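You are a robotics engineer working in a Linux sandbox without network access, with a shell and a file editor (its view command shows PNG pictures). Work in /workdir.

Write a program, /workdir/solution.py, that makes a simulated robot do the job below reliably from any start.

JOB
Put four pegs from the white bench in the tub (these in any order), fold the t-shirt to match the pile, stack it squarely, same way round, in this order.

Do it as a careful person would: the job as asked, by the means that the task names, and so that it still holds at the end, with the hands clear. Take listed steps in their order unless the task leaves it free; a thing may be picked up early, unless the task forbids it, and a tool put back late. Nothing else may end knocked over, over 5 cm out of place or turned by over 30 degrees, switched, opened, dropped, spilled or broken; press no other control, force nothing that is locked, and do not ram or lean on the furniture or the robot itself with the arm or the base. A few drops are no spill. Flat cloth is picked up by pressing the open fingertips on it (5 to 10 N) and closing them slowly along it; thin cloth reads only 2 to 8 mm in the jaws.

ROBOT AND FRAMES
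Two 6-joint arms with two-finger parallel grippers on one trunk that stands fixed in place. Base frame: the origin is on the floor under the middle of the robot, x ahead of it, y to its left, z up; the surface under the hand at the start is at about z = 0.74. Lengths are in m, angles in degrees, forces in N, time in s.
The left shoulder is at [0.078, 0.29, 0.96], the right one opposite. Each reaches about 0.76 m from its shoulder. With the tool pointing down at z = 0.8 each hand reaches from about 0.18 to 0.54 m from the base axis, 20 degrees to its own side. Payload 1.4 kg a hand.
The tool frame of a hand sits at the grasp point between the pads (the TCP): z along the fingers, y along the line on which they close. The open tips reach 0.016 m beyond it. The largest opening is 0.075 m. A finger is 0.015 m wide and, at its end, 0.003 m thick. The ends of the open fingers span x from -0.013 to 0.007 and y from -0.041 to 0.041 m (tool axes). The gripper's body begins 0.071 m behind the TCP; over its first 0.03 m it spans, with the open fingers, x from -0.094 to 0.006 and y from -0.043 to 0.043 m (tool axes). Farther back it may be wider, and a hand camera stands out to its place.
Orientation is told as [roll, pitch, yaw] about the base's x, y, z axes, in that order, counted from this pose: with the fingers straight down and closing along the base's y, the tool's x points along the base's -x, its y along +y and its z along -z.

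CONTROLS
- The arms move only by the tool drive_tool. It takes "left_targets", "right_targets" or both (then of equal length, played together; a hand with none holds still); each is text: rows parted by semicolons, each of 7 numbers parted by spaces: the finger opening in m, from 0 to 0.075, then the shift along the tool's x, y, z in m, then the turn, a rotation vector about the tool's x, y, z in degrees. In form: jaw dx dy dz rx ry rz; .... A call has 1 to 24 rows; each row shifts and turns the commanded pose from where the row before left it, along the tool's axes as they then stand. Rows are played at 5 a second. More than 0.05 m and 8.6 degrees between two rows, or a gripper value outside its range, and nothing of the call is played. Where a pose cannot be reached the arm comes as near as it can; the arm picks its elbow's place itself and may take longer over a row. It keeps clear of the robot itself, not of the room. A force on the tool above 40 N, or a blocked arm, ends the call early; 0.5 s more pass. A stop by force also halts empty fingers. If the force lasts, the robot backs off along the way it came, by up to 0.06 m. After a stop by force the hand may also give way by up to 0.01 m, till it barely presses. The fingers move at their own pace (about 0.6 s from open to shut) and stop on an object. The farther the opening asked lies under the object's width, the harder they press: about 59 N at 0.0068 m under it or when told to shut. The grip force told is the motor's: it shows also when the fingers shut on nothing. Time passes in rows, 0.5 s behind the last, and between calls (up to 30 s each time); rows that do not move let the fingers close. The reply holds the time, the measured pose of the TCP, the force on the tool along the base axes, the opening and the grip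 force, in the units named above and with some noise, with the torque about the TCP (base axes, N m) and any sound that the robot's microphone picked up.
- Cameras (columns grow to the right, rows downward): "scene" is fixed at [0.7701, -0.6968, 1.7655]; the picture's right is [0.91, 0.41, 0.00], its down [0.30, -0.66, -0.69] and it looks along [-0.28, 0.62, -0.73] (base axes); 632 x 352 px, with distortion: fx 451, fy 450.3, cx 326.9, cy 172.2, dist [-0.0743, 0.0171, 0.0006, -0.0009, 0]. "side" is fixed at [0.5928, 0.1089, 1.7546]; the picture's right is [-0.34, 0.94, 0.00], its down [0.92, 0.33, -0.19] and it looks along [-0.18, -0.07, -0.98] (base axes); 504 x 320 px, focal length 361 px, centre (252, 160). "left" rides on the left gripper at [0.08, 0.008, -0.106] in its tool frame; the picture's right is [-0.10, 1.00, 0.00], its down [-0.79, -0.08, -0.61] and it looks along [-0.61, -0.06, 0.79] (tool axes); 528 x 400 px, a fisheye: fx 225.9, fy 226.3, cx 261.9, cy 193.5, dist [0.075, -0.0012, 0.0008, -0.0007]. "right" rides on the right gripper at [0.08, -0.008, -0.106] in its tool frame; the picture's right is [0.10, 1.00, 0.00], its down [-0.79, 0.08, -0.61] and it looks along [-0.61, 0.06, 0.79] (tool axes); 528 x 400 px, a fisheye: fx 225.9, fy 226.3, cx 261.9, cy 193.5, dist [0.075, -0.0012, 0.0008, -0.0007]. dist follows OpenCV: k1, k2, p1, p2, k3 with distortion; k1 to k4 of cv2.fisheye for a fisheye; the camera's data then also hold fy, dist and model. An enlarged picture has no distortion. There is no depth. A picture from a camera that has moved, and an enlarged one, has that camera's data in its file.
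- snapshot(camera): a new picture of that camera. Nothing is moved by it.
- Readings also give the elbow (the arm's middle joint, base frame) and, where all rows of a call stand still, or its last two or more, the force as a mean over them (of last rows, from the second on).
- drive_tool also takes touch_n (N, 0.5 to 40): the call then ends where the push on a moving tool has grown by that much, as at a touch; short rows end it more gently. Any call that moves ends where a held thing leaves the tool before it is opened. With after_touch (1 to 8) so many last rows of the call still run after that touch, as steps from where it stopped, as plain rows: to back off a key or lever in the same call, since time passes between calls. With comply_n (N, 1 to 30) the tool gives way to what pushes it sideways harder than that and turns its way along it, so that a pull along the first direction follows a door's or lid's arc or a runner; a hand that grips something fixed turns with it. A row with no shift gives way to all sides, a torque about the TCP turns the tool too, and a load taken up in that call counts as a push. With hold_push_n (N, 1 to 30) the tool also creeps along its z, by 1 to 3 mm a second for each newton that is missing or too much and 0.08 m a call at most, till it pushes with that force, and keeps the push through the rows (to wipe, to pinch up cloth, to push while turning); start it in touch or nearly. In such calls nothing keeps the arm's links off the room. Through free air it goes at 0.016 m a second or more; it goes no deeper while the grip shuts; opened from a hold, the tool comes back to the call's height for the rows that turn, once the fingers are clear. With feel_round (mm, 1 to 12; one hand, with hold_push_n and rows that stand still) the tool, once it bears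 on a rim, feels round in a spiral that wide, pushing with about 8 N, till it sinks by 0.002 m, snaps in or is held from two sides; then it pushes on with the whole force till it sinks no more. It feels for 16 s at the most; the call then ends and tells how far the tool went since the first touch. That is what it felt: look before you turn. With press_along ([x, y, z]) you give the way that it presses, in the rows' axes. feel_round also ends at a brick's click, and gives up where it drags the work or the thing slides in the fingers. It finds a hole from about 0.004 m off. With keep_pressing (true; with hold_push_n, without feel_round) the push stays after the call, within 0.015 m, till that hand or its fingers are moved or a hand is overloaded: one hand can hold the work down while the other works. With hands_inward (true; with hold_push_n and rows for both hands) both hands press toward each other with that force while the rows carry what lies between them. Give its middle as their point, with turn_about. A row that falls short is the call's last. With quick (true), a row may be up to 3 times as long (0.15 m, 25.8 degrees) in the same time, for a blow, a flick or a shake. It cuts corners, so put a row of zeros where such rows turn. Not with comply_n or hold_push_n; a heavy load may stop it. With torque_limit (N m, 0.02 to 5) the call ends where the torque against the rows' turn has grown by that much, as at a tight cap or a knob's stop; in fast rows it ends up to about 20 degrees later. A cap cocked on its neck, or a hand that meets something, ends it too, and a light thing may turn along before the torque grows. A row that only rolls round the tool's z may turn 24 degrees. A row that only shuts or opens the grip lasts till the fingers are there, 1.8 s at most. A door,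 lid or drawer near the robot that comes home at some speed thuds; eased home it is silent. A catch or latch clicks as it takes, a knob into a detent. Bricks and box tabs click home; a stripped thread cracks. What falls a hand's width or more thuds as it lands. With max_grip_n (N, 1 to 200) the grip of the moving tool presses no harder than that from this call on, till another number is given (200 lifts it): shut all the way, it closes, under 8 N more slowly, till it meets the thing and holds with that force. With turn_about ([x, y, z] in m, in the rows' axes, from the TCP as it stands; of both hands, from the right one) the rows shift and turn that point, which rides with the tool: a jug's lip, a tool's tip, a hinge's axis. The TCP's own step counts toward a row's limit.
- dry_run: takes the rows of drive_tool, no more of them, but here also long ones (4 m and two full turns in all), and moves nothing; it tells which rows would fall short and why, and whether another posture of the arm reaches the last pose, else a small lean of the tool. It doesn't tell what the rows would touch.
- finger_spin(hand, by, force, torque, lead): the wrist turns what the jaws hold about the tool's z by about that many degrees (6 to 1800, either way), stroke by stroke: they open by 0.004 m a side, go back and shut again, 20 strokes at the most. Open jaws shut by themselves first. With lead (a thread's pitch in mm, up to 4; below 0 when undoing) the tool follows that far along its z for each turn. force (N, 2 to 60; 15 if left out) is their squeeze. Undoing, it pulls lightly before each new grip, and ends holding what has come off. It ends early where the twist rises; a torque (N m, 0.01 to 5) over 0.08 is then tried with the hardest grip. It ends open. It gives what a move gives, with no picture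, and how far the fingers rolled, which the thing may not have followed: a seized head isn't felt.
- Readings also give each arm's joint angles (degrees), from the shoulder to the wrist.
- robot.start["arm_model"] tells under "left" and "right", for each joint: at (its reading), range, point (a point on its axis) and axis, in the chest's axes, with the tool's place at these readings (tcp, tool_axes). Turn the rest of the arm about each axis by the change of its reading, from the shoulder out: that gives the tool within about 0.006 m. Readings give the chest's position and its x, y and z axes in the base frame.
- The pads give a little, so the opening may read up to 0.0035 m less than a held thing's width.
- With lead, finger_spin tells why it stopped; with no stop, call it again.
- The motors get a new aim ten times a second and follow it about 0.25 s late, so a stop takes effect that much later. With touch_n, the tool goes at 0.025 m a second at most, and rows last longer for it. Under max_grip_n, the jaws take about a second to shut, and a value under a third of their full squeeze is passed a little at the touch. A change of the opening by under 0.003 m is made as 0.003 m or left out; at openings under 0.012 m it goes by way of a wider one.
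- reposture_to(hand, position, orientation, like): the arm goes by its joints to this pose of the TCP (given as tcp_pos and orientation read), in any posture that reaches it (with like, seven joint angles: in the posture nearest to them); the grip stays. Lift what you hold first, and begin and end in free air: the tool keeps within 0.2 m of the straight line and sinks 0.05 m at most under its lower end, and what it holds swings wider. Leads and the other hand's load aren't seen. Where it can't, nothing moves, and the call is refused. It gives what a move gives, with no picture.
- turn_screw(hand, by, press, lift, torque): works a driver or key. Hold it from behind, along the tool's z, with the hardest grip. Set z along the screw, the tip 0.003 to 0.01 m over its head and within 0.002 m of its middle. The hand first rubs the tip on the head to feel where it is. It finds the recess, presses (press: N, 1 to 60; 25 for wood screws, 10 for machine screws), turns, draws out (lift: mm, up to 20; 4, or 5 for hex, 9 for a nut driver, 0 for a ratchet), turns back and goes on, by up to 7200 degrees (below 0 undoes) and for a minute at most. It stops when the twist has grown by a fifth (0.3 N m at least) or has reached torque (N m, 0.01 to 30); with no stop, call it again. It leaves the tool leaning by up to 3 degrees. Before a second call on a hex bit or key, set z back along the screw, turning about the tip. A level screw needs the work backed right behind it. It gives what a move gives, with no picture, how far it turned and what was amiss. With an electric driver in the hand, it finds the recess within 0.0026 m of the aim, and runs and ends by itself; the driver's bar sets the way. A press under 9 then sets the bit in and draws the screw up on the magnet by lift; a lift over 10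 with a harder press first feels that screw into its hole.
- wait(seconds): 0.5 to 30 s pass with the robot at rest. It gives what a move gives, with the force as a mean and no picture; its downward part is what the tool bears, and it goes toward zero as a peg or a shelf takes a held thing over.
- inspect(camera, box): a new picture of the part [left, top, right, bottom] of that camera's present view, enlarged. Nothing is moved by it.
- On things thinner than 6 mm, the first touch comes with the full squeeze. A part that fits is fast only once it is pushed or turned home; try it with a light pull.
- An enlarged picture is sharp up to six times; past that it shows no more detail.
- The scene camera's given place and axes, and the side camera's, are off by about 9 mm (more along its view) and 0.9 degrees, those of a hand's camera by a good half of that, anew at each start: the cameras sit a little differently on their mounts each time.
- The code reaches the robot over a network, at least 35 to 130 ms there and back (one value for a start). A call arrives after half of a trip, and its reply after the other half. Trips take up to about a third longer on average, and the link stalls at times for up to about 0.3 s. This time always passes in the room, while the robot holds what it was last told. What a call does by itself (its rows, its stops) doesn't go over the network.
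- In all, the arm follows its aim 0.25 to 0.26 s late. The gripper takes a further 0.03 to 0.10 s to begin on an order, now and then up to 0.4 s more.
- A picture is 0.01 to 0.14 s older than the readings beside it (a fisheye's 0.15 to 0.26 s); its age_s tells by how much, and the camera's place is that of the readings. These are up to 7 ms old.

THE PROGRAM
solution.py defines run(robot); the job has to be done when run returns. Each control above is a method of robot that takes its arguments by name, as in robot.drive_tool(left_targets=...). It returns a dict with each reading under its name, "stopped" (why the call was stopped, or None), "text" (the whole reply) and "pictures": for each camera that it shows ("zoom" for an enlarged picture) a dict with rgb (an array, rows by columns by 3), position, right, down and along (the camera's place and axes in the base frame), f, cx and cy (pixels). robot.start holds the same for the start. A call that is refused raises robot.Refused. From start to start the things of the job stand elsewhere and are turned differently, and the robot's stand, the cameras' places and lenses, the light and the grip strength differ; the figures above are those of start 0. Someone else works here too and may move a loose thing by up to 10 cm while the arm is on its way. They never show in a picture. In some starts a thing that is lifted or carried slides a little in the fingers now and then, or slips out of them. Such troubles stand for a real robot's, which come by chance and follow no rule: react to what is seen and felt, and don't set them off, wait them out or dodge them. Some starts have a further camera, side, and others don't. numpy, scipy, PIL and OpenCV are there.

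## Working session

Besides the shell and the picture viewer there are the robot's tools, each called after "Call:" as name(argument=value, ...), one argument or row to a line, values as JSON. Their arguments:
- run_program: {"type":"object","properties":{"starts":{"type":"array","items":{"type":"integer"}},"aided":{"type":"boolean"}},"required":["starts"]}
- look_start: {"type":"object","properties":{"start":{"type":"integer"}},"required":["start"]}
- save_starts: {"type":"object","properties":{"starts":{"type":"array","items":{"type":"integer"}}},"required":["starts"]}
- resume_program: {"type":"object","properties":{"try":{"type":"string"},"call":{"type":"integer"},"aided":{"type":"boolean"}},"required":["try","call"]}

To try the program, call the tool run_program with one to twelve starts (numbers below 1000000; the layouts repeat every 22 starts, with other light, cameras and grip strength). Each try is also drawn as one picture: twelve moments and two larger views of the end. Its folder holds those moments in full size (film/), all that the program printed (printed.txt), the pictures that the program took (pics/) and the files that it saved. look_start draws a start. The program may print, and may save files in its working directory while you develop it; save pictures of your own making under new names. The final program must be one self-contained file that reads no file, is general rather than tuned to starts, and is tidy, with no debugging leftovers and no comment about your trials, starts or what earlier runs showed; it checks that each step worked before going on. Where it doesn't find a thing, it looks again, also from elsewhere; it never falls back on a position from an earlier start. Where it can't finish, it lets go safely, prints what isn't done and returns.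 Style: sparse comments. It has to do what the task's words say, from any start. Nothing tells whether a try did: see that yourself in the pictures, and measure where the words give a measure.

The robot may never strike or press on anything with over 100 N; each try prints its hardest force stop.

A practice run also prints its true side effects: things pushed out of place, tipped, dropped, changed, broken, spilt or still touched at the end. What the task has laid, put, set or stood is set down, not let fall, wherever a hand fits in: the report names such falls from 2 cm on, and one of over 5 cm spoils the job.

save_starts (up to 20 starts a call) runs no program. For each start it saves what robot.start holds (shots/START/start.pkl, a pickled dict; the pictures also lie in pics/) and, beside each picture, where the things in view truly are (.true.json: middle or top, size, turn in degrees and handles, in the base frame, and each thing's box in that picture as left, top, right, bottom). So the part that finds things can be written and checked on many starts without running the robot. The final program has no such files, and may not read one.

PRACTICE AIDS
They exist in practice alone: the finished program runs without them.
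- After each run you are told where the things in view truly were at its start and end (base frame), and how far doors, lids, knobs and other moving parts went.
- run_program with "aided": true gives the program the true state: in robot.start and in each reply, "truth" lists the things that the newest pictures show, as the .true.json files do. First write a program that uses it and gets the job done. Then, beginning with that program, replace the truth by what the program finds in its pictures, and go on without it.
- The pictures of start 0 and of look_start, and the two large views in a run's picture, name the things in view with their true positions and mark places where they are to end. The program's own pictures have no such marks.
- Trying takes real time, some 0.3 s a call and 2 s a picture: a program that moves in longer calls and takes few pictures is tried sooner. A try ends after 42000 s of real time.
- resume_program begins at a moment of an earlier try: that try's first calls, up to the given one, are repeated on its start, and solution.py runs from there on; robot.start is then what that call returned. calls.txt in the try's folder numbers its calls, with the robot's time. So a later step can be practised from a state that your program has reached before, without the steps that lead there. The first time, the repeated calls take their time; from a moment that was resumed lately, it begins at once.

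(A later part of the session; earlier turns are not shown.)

View /workdir/v/a.png

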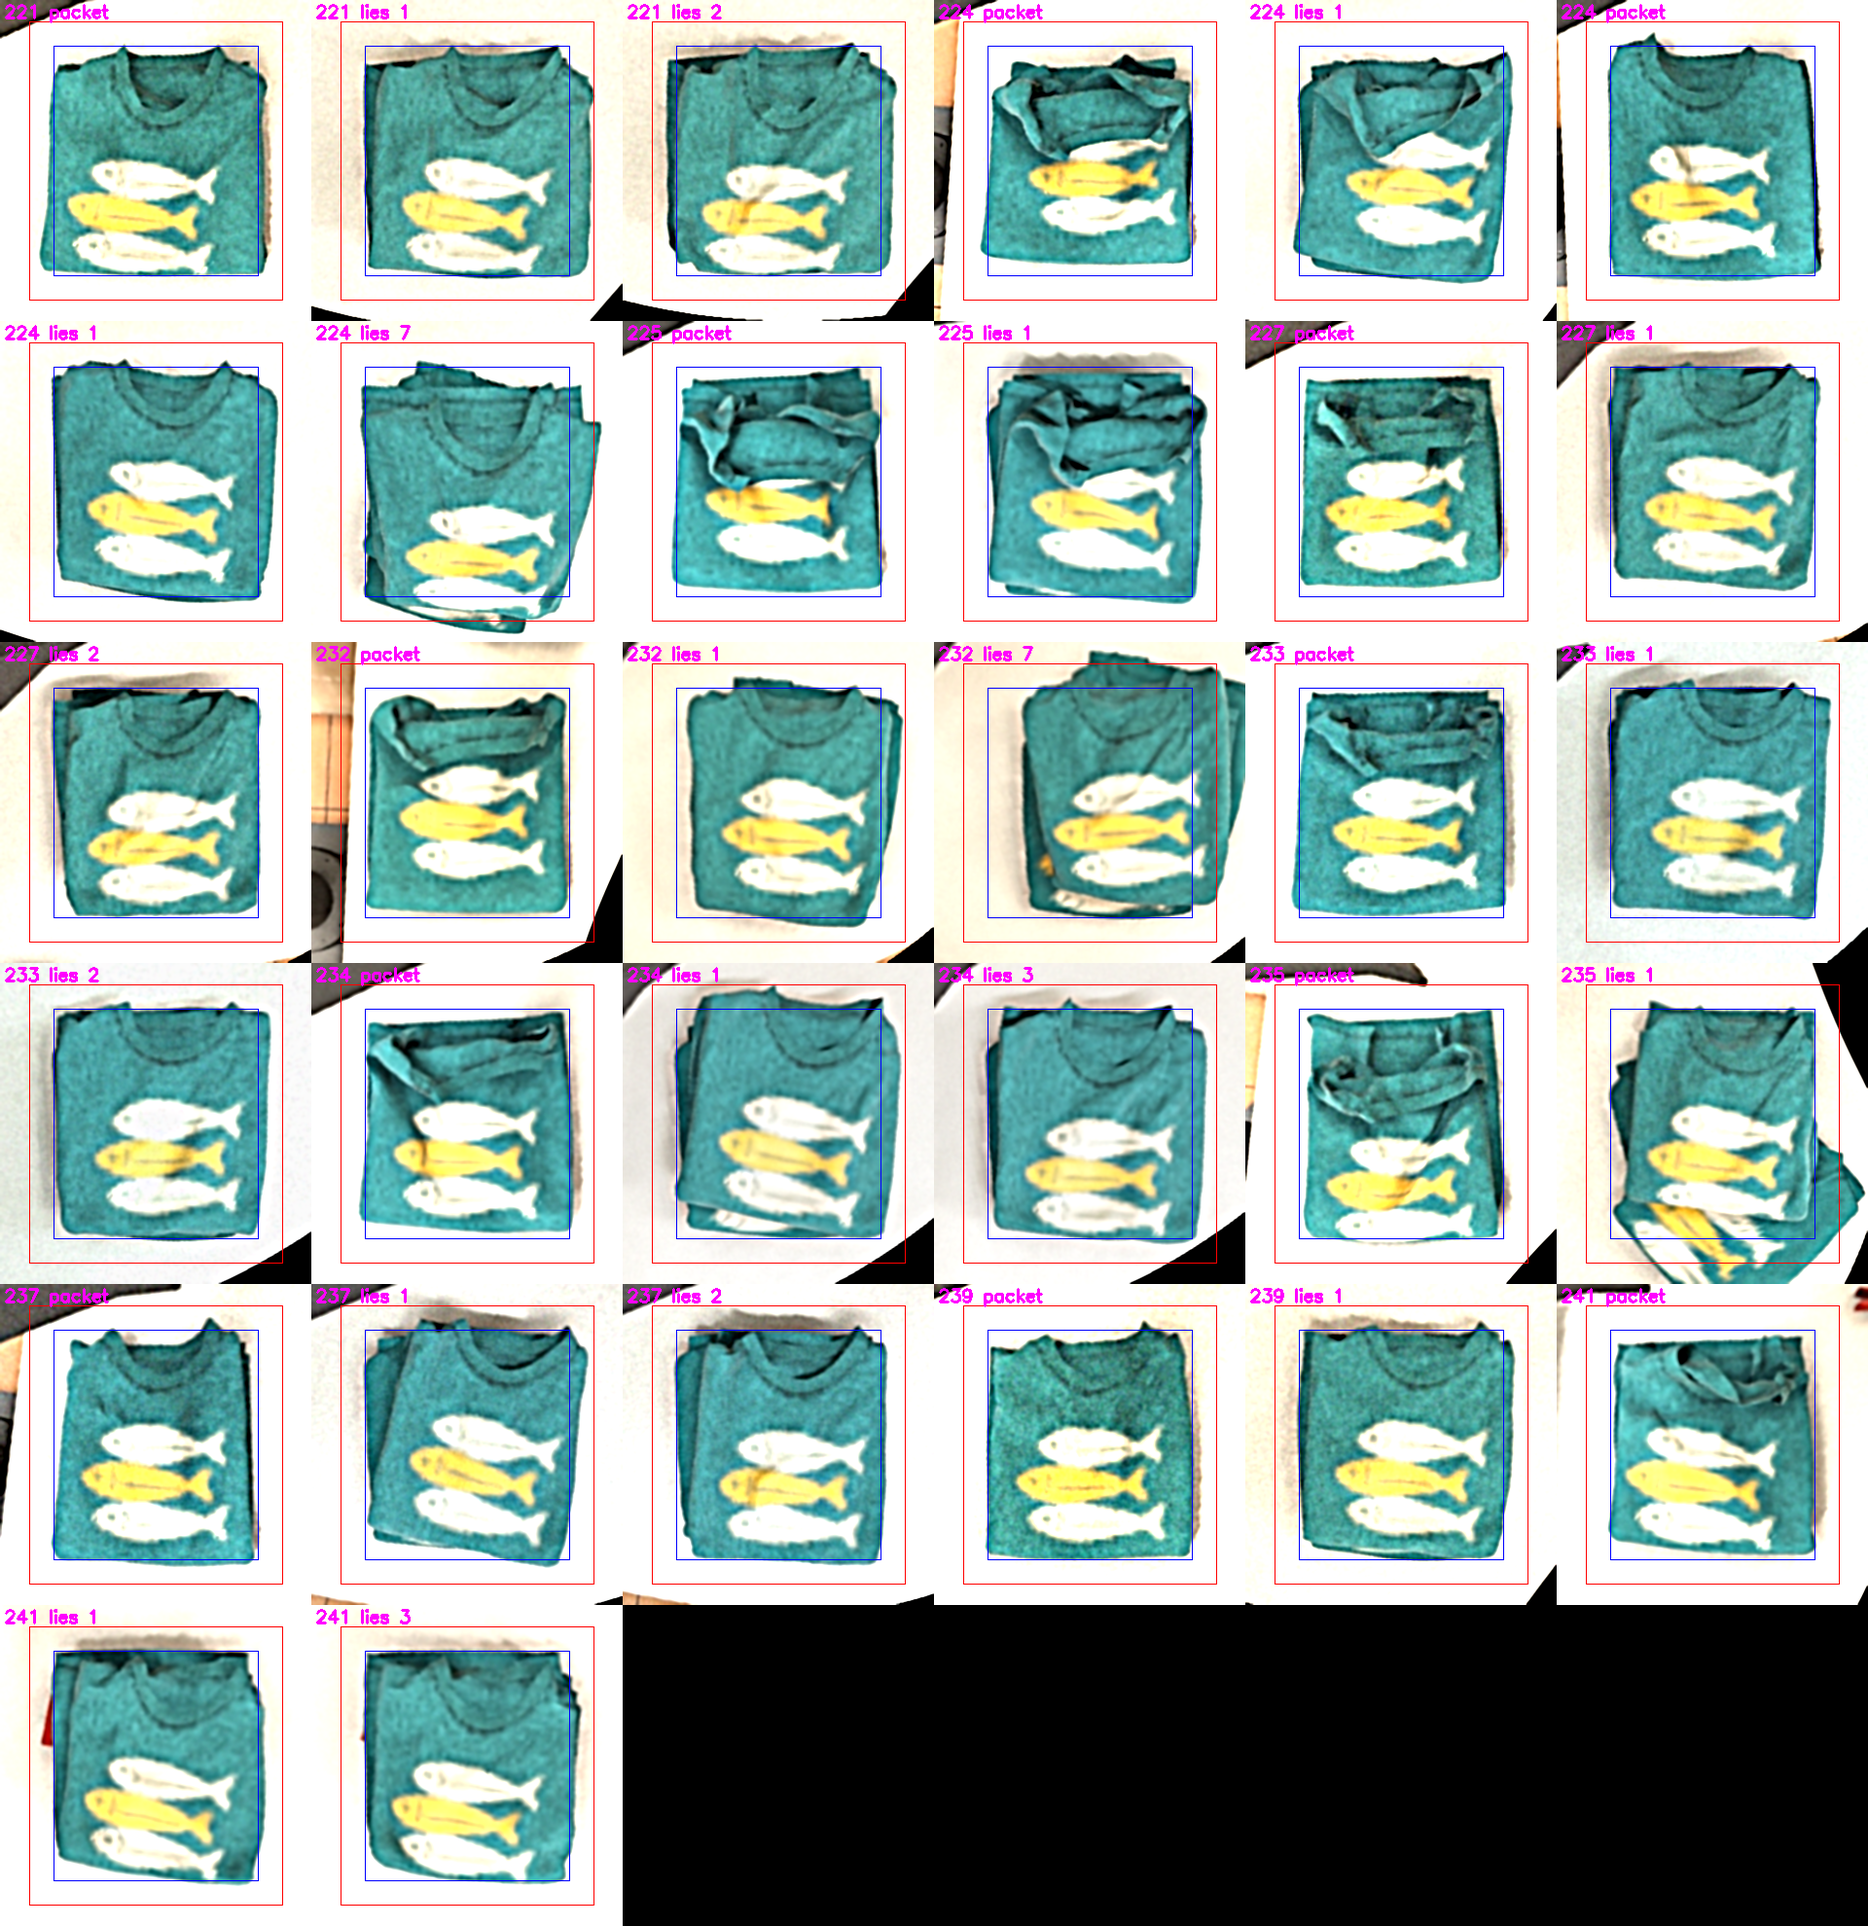

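```bash
cd /workdir; grep -vE "seen|truth|pinch \[|hang" runs/027_start241/log.txt | head -60 | cut -c1-230; echo; for d in runs/027_*; do echo $d; grep -A4 -E "\] strip " $d/log.txt | grep -E "strip \[|pinched" | cut -c1-170;  grep -A1 -E "\] tow " $d/log.txt | grep -E "tow|pinched" | cut -c1-170 | paste - - | sed -E 's/\[[0-9]+ [0-9]+s [0-9]+\]//g' | cut -c1-210; done
```

```text
[0 0s 0] variant {'limit': 7800, 'lax': 1.5}
[0 0s 0] STEP Bench.get_bearings loose
[5 2s 7] pegs [[array([0.555, 0.3  ]), 9], [array([0.251, 0.494]), 90], [array([0.477, 0.213]), 135], [array([0.452, 0.532]), 45]]
[34 37s 74] bias [array([ 0.203,  0.541, -1.297, -3.511, -1.637,  2.368]), array([-1.407,  0.495,  0.165, -1.393,  0.604, -1.478])]
[34 37s 74] edge [0.16 0.  ] 0.0 50
[38 37s 80] pegs [[array([0.576, 0.294]), -180], [array([0.499, 0.213]), 135], [array([0.278, 0.494]), 90], [array([0.479, 0.529]), 45]]
[38 37s 80] STEP Pegs.store_one loose
[38 37s 81] FAIL the tub cannot be reached
[42 37s 84] pegs [[array([0.576, 0.294]), -180], [array([0.499, 0.213]), 135], [array([0.278, 0.493]), 90], [array([0.479, 0.529]), 45]]
[42 37s 84] STEP Pegs.store_one loose
[42 37s 85] FAIL the tub cannot be reached
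[46 37s 90] pegs [[array([0.576, 0.294]), -180], [array([0.5  , 0.213]), 135], [array([0.278, 0.494]), 90], [array([0.479, 0.529]), 45]]
[46 37s 90] STEP Pegs.store_one loose
[46 37s 90] FAIL the tub cannot be reached
[50 37s 96] pegs [[array([0.579, 0.294]), 0], [array([0.499, 0.213]), 135], [array([0.278, 0.493]), 90], [array([0.479, 0.529]), 45]]
[50 37s 96] STEP Pegs.store_one loose
[50 37s 97] FAIL the tub cannot be reached
[54 37s 103] pegs [[array([0.579, 0.294]), 0], [array([0.499, 0.213]), 135], [array([0.278, 0.493]), 90], [array([0.479, 0.529]), 45]]
[54 37s 103] STEP Pegs.store_one loose
[54 37s 104] FAIL the tub cannot be reached
[58 37s 109] pegs [[array([0.578, 0.294]), -180], [array([0.499, 0.213]), 135], [array([0.278, 0.493]), 90], [array([0.479, 0.529]), 45]]
[58 37s 109] STEP Pegs.store_one loose
[58 37s 109] FAIL the tub cannot be reached
[62 37s 113] pegs [[array([0.576, 0.294]), -180], [array([0.499, 0.213]), 135], [array([0.278, 0.493]), 90], [array([0.478, 0.528]), 45]]
[62 37s 113] STEP Pegs.store_one loose
[62 37s 114] FAIL the tub cannot be reached
[66 37s 117] pegs [[array([0.578, 0.294]), -180], [array([0.499, 0.213]), 135], [array([0.278, 0.493]), 90], [array([0.479, 0.529]), 45]]
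[66 37s 117] STEP Pegs.store_one loose
[66 37s 118] FAIL the tub cannot be reached
[70 37s 123] pegs [[array([0.576, 0.294]), -180], [array([0.499, 0.213]), 135], [array([0.278, 0.493]), 90], [array([0.478, 0.528]), 45]]
[70 37s 123] STEP Pegs.store_one loose
[70 37s 123] FAIL the tub cannot be reached
[74 37s 127] pegs [[array([0.578, 0.294]), -180], [array([0.499, 0.213]), 135], [array([0.278, 0.494]), 90], [array([0.479, 0.529]), 45]]
[74 37s 127] STEP Pegs.store_one loose
[74 37s 128] FAIL the tub cannot be reached
[78 37s 133] pegs [[array([0.576, 0.294]), -180], [array([0.499, 0.213]), 135], [array([0.278, 0.494]), 90], [array([0.478, 0.528]), 45]]
[78 37s 133] STEP Pegs.store_one loose
[78 37s 133] FAIL the tub cannot be reached
[82 37s 139] pegs [[array([0.578, 0.294]), -180], [array([0.499, 0.213]), 135], [array([0.278, 0.493]), 90], [array([0.479, 0.529]), 45]]
[82 37s 139] STEP Pegs.store_one loose
[82 37s 139] FAIL the tub cannot be reached
[86 37s 144] pegs [[array([0.499, 0.213]), 135], [array([0.578, 0.294]), -180], [array([0.278, 0.493]), 90], [array([0.479, 0.529]), 45]]
[86 37s 144] STEP Pegs.store_one loose
[86 37s 144] FAIL the tub cannot be reached
[90 37s 148] pegs [[array([0.578, 0.294]), -180], [array([0.499, 0.213]), 135], [array([0.278, 0.494]), 90], [array([0.479, 0.529]), 45]]
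[90 37s 148] STEP Pegs.store_one loose
[90 37s 148] FAIL the tub cannot be reached
[94 37s 152] pegs [[array([0.499, 0.213]), 135], [array([0.578, 0.294]), -180], [array([0.278, 0.493]), 90], [array([0.479, 0.529]), 45]]
[94 37s 152] STEP Pegs.store_one loose
[94 37s 153] FAIL the tub cannot be reached
[98 37s 157] pegs [[array([0.578, 0.297]), 6], [array([0.499, 0.213]), 135], [array([0.278, 0.493]), 90], [array([0.479, 0.529]), 45]]
[98 37s 157] STEP Pegs.store_one loose
[98 37s 158] FAIL the tub cannot be reached
[102 37s 163] pegs [[array([0.578, 0.294]), -180], [array([0.499, 0.213]), 135], [array([0.278, 0.493]), 90], [array([0.479, 0.529]), 45]]
[102 37s 163] STEP Pegs.store_one loose
[102 37s 163] FAIL the tub cannot be reached
[106 37s 168] pegs [[array([0.576, 0.294]), -180], [array([0.499, 0.213]), 135], [array([0.278, 0.493]), 90], [array([0.478, 0.528]), 45]]
[106 37s 168] STEP Pegs.store_one loose
[106 37s 169] FAIL the tub cannot be reached
[110 37s 173] pegs [[array([0.499, 0.213]), 135], [array([0.578, 0.294]), -180], [array([0.278, 0.494]), 90], [array([0.479, 0.529]), 45]]

runs/027_start221
[233 371s 6002] strip [ 0.416 -0.043] 91.0 [0.228 0.105] 0.0104 0.9735
[235 378s 6104] pinched [[0.3451, -0.2527, 0.7525], [0.507, -0.2405, 0.7376]] [0.0046, 0.0038] [8.1, 4.9]
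 tow 0.2661 [-0.088 -0.08 ] [[0.111, 0.4953], [-0.0979, -0.0894]] -85.9293 -86.0088	 pinched [[0.5019, -0.0165, 0.7434]] [0.0064] [7.1]
 tow 0.0009 [-0.089  0.089] [[-0.0868, 0.0681], [-0.1059, 0.08]] 1.5432 1.466	 pinched [[0.3621, -0.4521, 0.7831]] [0.0041] [5.9]
runs/027_start224
[174 275s 3268] strip [ 0.4   -0.051] 88.0 [0.225 0.098] 0.0137 0.9719
[176 281s 3274] pinched [[0.3102, -0.262, 0.8334], [0.4748, -0.2731, 0.8102]] [0.05, 0.05] [1.5, 1.6]
[184 290s 3286] strip [ 0.4   -0.051] 89.0 [0.226 0.099] 0.0137 0.9682
[185 297s 3470] pinched [[0.328, -0.2502, 0.7595], [0.47, -0.2532, 0.74]] [0.0042, 0.0038] [9.5, 6.9]
[294 492s 7497] strip [ 0.406 -0.046] 89.0 [0.234 0.102] 0.0076 0.9689
[296 500s 7547] pinched [[0.327, -0.2715, 0.7594], [0.4749, -0.2477, 0.7394]] [0.0038, 0.0038] [9.2, 7.9]
 tow 0.5727 [-0.093 -0.07 ] [[-0.0395, 0.5202], [-0.1038, -0.0787]] -97.5001 -98.2126	 pinched [[0.484, -0.0095, 0.7459]] [0.0063] [9.6]
 tow 0.622 [-0.08  -0.084] [[-0.0227, 0.5218], [-0.0899, -0.0937]] -91.4613 -92.0157	 pinched [[0.4991, -0.01, 0.7449]] [0.0066] [8.9]
 tow 0.0012 [-0.09   0.077] [[-0.0752, 0.0719], [-0.107, 0.0656]] 8.1017 8.0891	 pinched [[0.4397, -0.4482, 0.7842]] [0.0053] [7.8]
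 tow 0.2173 [-0.084 -0.088] [[-0.0776, -0.092], [-0.1061, -0.0894]] -7.0346 -7.1155	 pinched [[0.4501, -0.6338, 0.772]] [0.0] [4.5]
 tow 0.0009 [-0.085  0.073] [[-0.0925, 0.0513], [-0.1037, 0.0608]] 0.0 -0.0261	 pinched [[0.41, -0.4664, 0.7601]] [0.0] [0.2]
 tow 0.001 [-0.081  0.068] [[-0.1013, 0.0629], [-0.1004, 0.0915]] -7.0346 -7.0443	 pinched [[0.4154, -0.4574, 0.756]] [0.0] [0.7]
 tow 0.3151 [-0.076 -0.079] [[-0.0486, -0.0804], [-0.0808, -0.0771]] -8.1017 -8.1361	 pinched [[0.4665, -0.6196, 0.757]] [0.0021] [3.3]
 tow 0.0018 [-0.09   0.077] [[-0.078, 0.0654], [-0.1145, 0.0615]] 9.3196 9.2992	 pinched [[0.4419, -0.4414, 0.7646]] [0.001] [3.6]
runs/027_start225
[189 283s 4037] strip [ 0.399 -0.034] 89.0 [0.235 0.1  ] 0.0078 0.971
[190 289s 4167] pinched [[0.3223, -0.2453, 0.7482], [0.4752, -0.2492, 0.7413]] [0.0, 0.0032] [5.3, 6.1]
[197 298s 4344] strip [ 0.398 -0.038] 91.0 [0.229 0.099] 0.0082 0.9657
[199 303s 4352] pinched [[0.3103, -0.2597, 0.8178], [0.4789, -0.2416, 0.7663]] [0.0583, 0.0581] [-0.1, 0.7]
[207 312s 4379] strip [ 0.398 -0.038] 91.0 [0.229 0.099] 0.0092 0.9665
[209 319s 4518] pinched [[0.3284, -0.2386, 0.7478], [0.4703, -0.2167, 0.7424]] [0.003, 0.0051] [7.3, 9.1]
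 tow 0.288 [-0.089 -0.075] [[0.2613, 0.5574], [-0.1, -0.0837]] -75.4383 -76.1404	 pinched [[0.4828, 0.0032, 0.7474]] [0.0063] [10.4]
runs/027_start227
[253 385s 6160] strip [ 0.402 -0.037] 89.0 [0.227 0.098] 0.0094 0.9711
[255 393s 6264] pinched [[0.3255, -0.2458, 0.7481], [0.4724, -0.2527, 0.7394]] [0.0041, 0.0033] [6.6, 7.7]
 tow 0.2622 [-0.075 -0.073] [[-0.0678, 0.5899], [-0.0846, -0.0833]] -112.4456 -112.4726	 pinched [[0.4903, 0.0051, 0.7444]] [0.007] [7.7]
 tow 0.0014 [-0.084  0.078] [[-0.0643, 0.0771], [-0.0964, 0.0729]] 8.1017 8.0921	 pinched [[0.3316, -0.4792, 0.7851]] [0.0037] [6.5]
runs/027_start229
runs/027_start232
[173 265s 3560] strip [0.434 0.027] 89.0 [0.232 0.097] 0.0112 0.9814
[175 272s 3691] pinched [[0.3572, -0.1848, 0.7509], [0.5035, -0.1908, 0.739]] [0.0044, 0.0034] [7.9, 6.4]
 tow 0.8609 [-0.096 -0.066] [[-0.2351, 0.44], [-0.1078, -0.0744]] -123.5189 -123.2288	 pinched [[0.5148, 0.064, 0.7449]] [0.006] [7.5]
 tow 0.0069 [-0.094  0.079] [[-0.0865, 0.0779], [-0.1086, 0.0733]] 5.2886 5.2734	 pinched [[0.4644, -0.3182, 0.7702]] [0.0] [-0.5]
 tow 0.0076 [-0.089  0.075] [[-0.0797, 0.0709], [-0.1047, 0.0662]] 6.102 6.086	 pinched [[0.4664, -0.3278, 0.7672]] [0.0] [0.8]
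 tow 0.0085 [-0.085  0.071] [[-0.0717, 0.0613], [-0.1079, 0.0553]] 9.3196 9.2986	 pinched [[0.4684, -0.3361, 0.7658]] [0.0] [0.8]
 tow 0.0097 [-0.085  0.071] [[-0.0651, 0.0514], [-0.1068, 0.0542]] 8.5585 8.5344	 pinched [[0.4708, -0.348, 0.762]] [0.0] [2.2]
 tow 0.0122 [-0.085  0.071] [[-0.0576, 0.046], [-0.1118, 0.051]] 11.1649 11.1364	 pinched [[0.4743, -0.3551, 0.7606]] [0.0] [3.3]
 tow 0.0154 [-0.085  0.071] [[-0.051, 0.0425], [-0.1129, 0.0502]] 12.7032 12.6717	 pinched [[0.4778, -0.3656, 0.7582]] [0.0] [0.8]
runs/027_start233
[196 296s 4224] strip [ 0.41  -0.043] 89.0 [0.233 0.101] 0.0082 0.9755
[198 304s 4385] pinched [[0.3302, -0.2614, 0.7581], [0.4894, -0.2566, 0.7441]] [0.003, 0.0043] [7.6, 8.1]
 tow 0.3916 [-0.077 -0.08 ] [[-0.1656, 0.5078], [-0.087, -0.0898]] -118.8321 -118.784	 pinched [[0.5067, -0.0067, 0.7486]] [0.0043] [6.6]
 tow 0.0037 [-0.089  0.085] [[-0.0831, 0.0801], [-0.0978, 0.0802]] 2.4069 2.3817	 pinched [[0.4089, -0.4274, 0.7879]] [0.0046] [7.6]
runs/027_start234
[219 336s 5202] strip [ 0.411 -0.044] 92.0 [0.23 0.1 ] 0.0113 0.9762
[221 344s 5326] pinched [[0.3353, -0.2566, 0.75], [0.4953, -0.2474, 0.7417]] [0.0039, 0.0035] [6.4, 6.5]
 tow 0.7851 [-0.087 -0.074] [[-0.1812, 0.624], [-0.0979, -0.0825]] -112.2555 -113.7075	 pinched [[0.4869, -0.0087, 0.7466]] [0.007] [8.3]
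 tow 0.0111 [-0.081  0.083] [[-0.0579, 0.077], [-0.09, 0.0811]] 6.5087 6.4123	 pinched [[0.4473, -0.5614, 0.7872]] [0.0047] [6.7]
 tow 0.0022 [-0.081  0.083] [[-0.0838, 0.0769], [-0.0958, 0.0744]] 2.2155 2.1803	 pinched [[0.4275, -0.5581, 0.7869]] [0.0048] [6.3]
runs/027_start235
[191 286s 5057] strip [ 0.425 -0.048] 93.0 [0.23  0.094] 0.0113 0.9738
[193 294s 5187] pinched [[0.3618, -0.2646, 0.7633], [0.5081, -0.2603, 0.7409]] [0.0019, 0.0033] [8.3, 6.0]
 tow 1.2031 [-0.084 -0.069] [[-0.2221, 0.45], [-0.0943, -0.078]] -115.3824 -116.3665	 pinched [[0.497, -0.0177, 0.7461]] [0.0063] [7.6]
runs/027_start237
[172 257s 3707] strip [ 0.41  -0.054] 93.0 [0.236 0.093] 0.0082 0.9681
[174 264s 3838] pinched [[0.356, -0.281, 0.7492], [0.4877, -0.2714, 0.7339]] [0.0031, 0.0031] [6.7, 3.5]
 tow 0.2555 [-0.094 -0.067] [[0.1187, 0.5624], [-0.1055, -0.0751]] -91.2543 -91.7744	 pinched [[0.4799, -0.0241, 0.7396]] [0.0066] [6.6]
 tow 0.0008 [-0.091  0.079] [[-0.0636, 0.0772], [-0.1051, 0.073]] 10.7056 10.6482	 pinched [[0.3469, -0.5243, 0.7799]] [0.0035] [4.3]
runs/027_start239
[191 282s 4301] strip [ 0.41  -0.044] 90.0 [0.232 0.1  ] 0.0156 0.9808
[193 290s 4445] pinched [[0.3328, -0.2543, 0.7496], [0.4895, -0.2643, 0.7413]] [0.0041, 0.0041] [7.9, 7.8]
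 tow 0.377 [-0.086 -0.071] [[0.0319, 0.5154], [-0.0971, -0.0797]] -91.2543 -91.5524	 pinched [[0.4907, -0.013, 0.746]] [0.0071] [7.9]
runs/027_start241
[321 441s 8215] strip [0.41 0.02] 91.0 [0.231 0.098] 0.0111 0.9736
[323 449s 8264] pinched [[0.3402, -0.1929, 0.7526], [0.4935, -0.1856, 0.7394]] [0.0039, 0.003] [6.9, 7.0]
 tow 0.4331 [-0.08  -0.077] [[0.1562, 0.4628], [-0.0903, -0.0866]] -80.2368 -80.0402	 pinched [[0.4935, 0.0561, 0.7441]] [0.0063] [8.7]
 tow 0.001 [-0.075  0.077] [[-0.0712, 0.071], [-0.0937, 0.0689]] 5.2886 5.2821	 pinched [[0.3738, -0.379, 0.7836]] [0.0072] [5.8]
 tow 0.0192 [-0.084 -0.081] [[-0.099, -0.0805], [-0.0959, -0.0983]] 3.9646 3.9299	 pinched [[0.4096, -0.5493, 0.7828]] [0.0022] [5.7]
```

View /workdir/runs/027_start241/film.png

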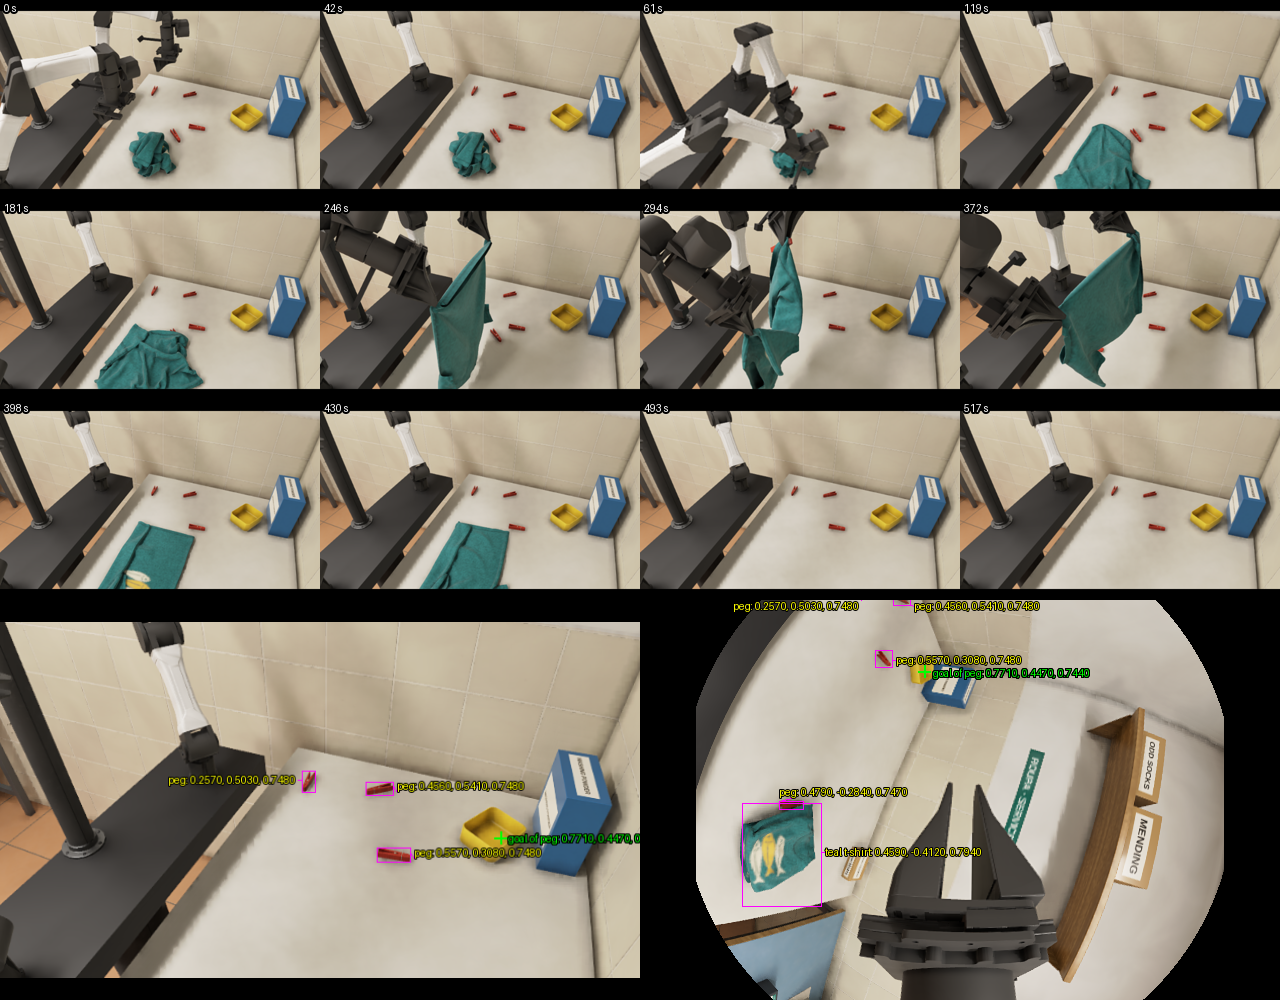

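```bash
cd /workdir; ls; ls runs | tail -30; wc -l src/*.py; cat exp/v.py
```

```text
__pycache__
build.sh
dev.py
exp
fake.py
faketest.py
mkres.py
mkwhich.py
mont.py
old
pc.py
pics
pv.py
runs
rv.py
shots
show.py
sim
solution.py
sq.py
src
start0
sv.py
tmp
v
024_start36
024_start37
024_start40
024_start42
024_start43
024_start88
026_start110
026_start112
026_start116
026_start117
026_start118
026_start120
026_start121
026_start123
026_start126
026_start128
026_start129
026_start130
027_start221
027_start224
027_start225
027_start227
027_start229
027_start232
027_start233
027_start234
027_start235
027_start237
027_start239
027_start241
   183 src/a_kin.py
    58 src/b_cam.py
   373 src/c_body.py
   326 src/d_see.py
   198 src/e_bench.py
   193 src/f_pegs.py
   117 src/g_shape.py
   107 src/h_hold.py
   212 src/i_shirt.py
   209 src/j_stack.py
    79 src/k_job.py
  2055 total
V=dict(limit=7800,lax=1.5)
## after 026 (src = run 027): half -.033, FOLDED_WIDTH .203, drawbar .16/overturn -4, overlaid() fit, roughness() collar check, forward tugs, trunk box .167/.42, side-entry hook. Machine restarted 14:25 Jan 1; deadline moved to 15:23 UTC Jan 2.
```

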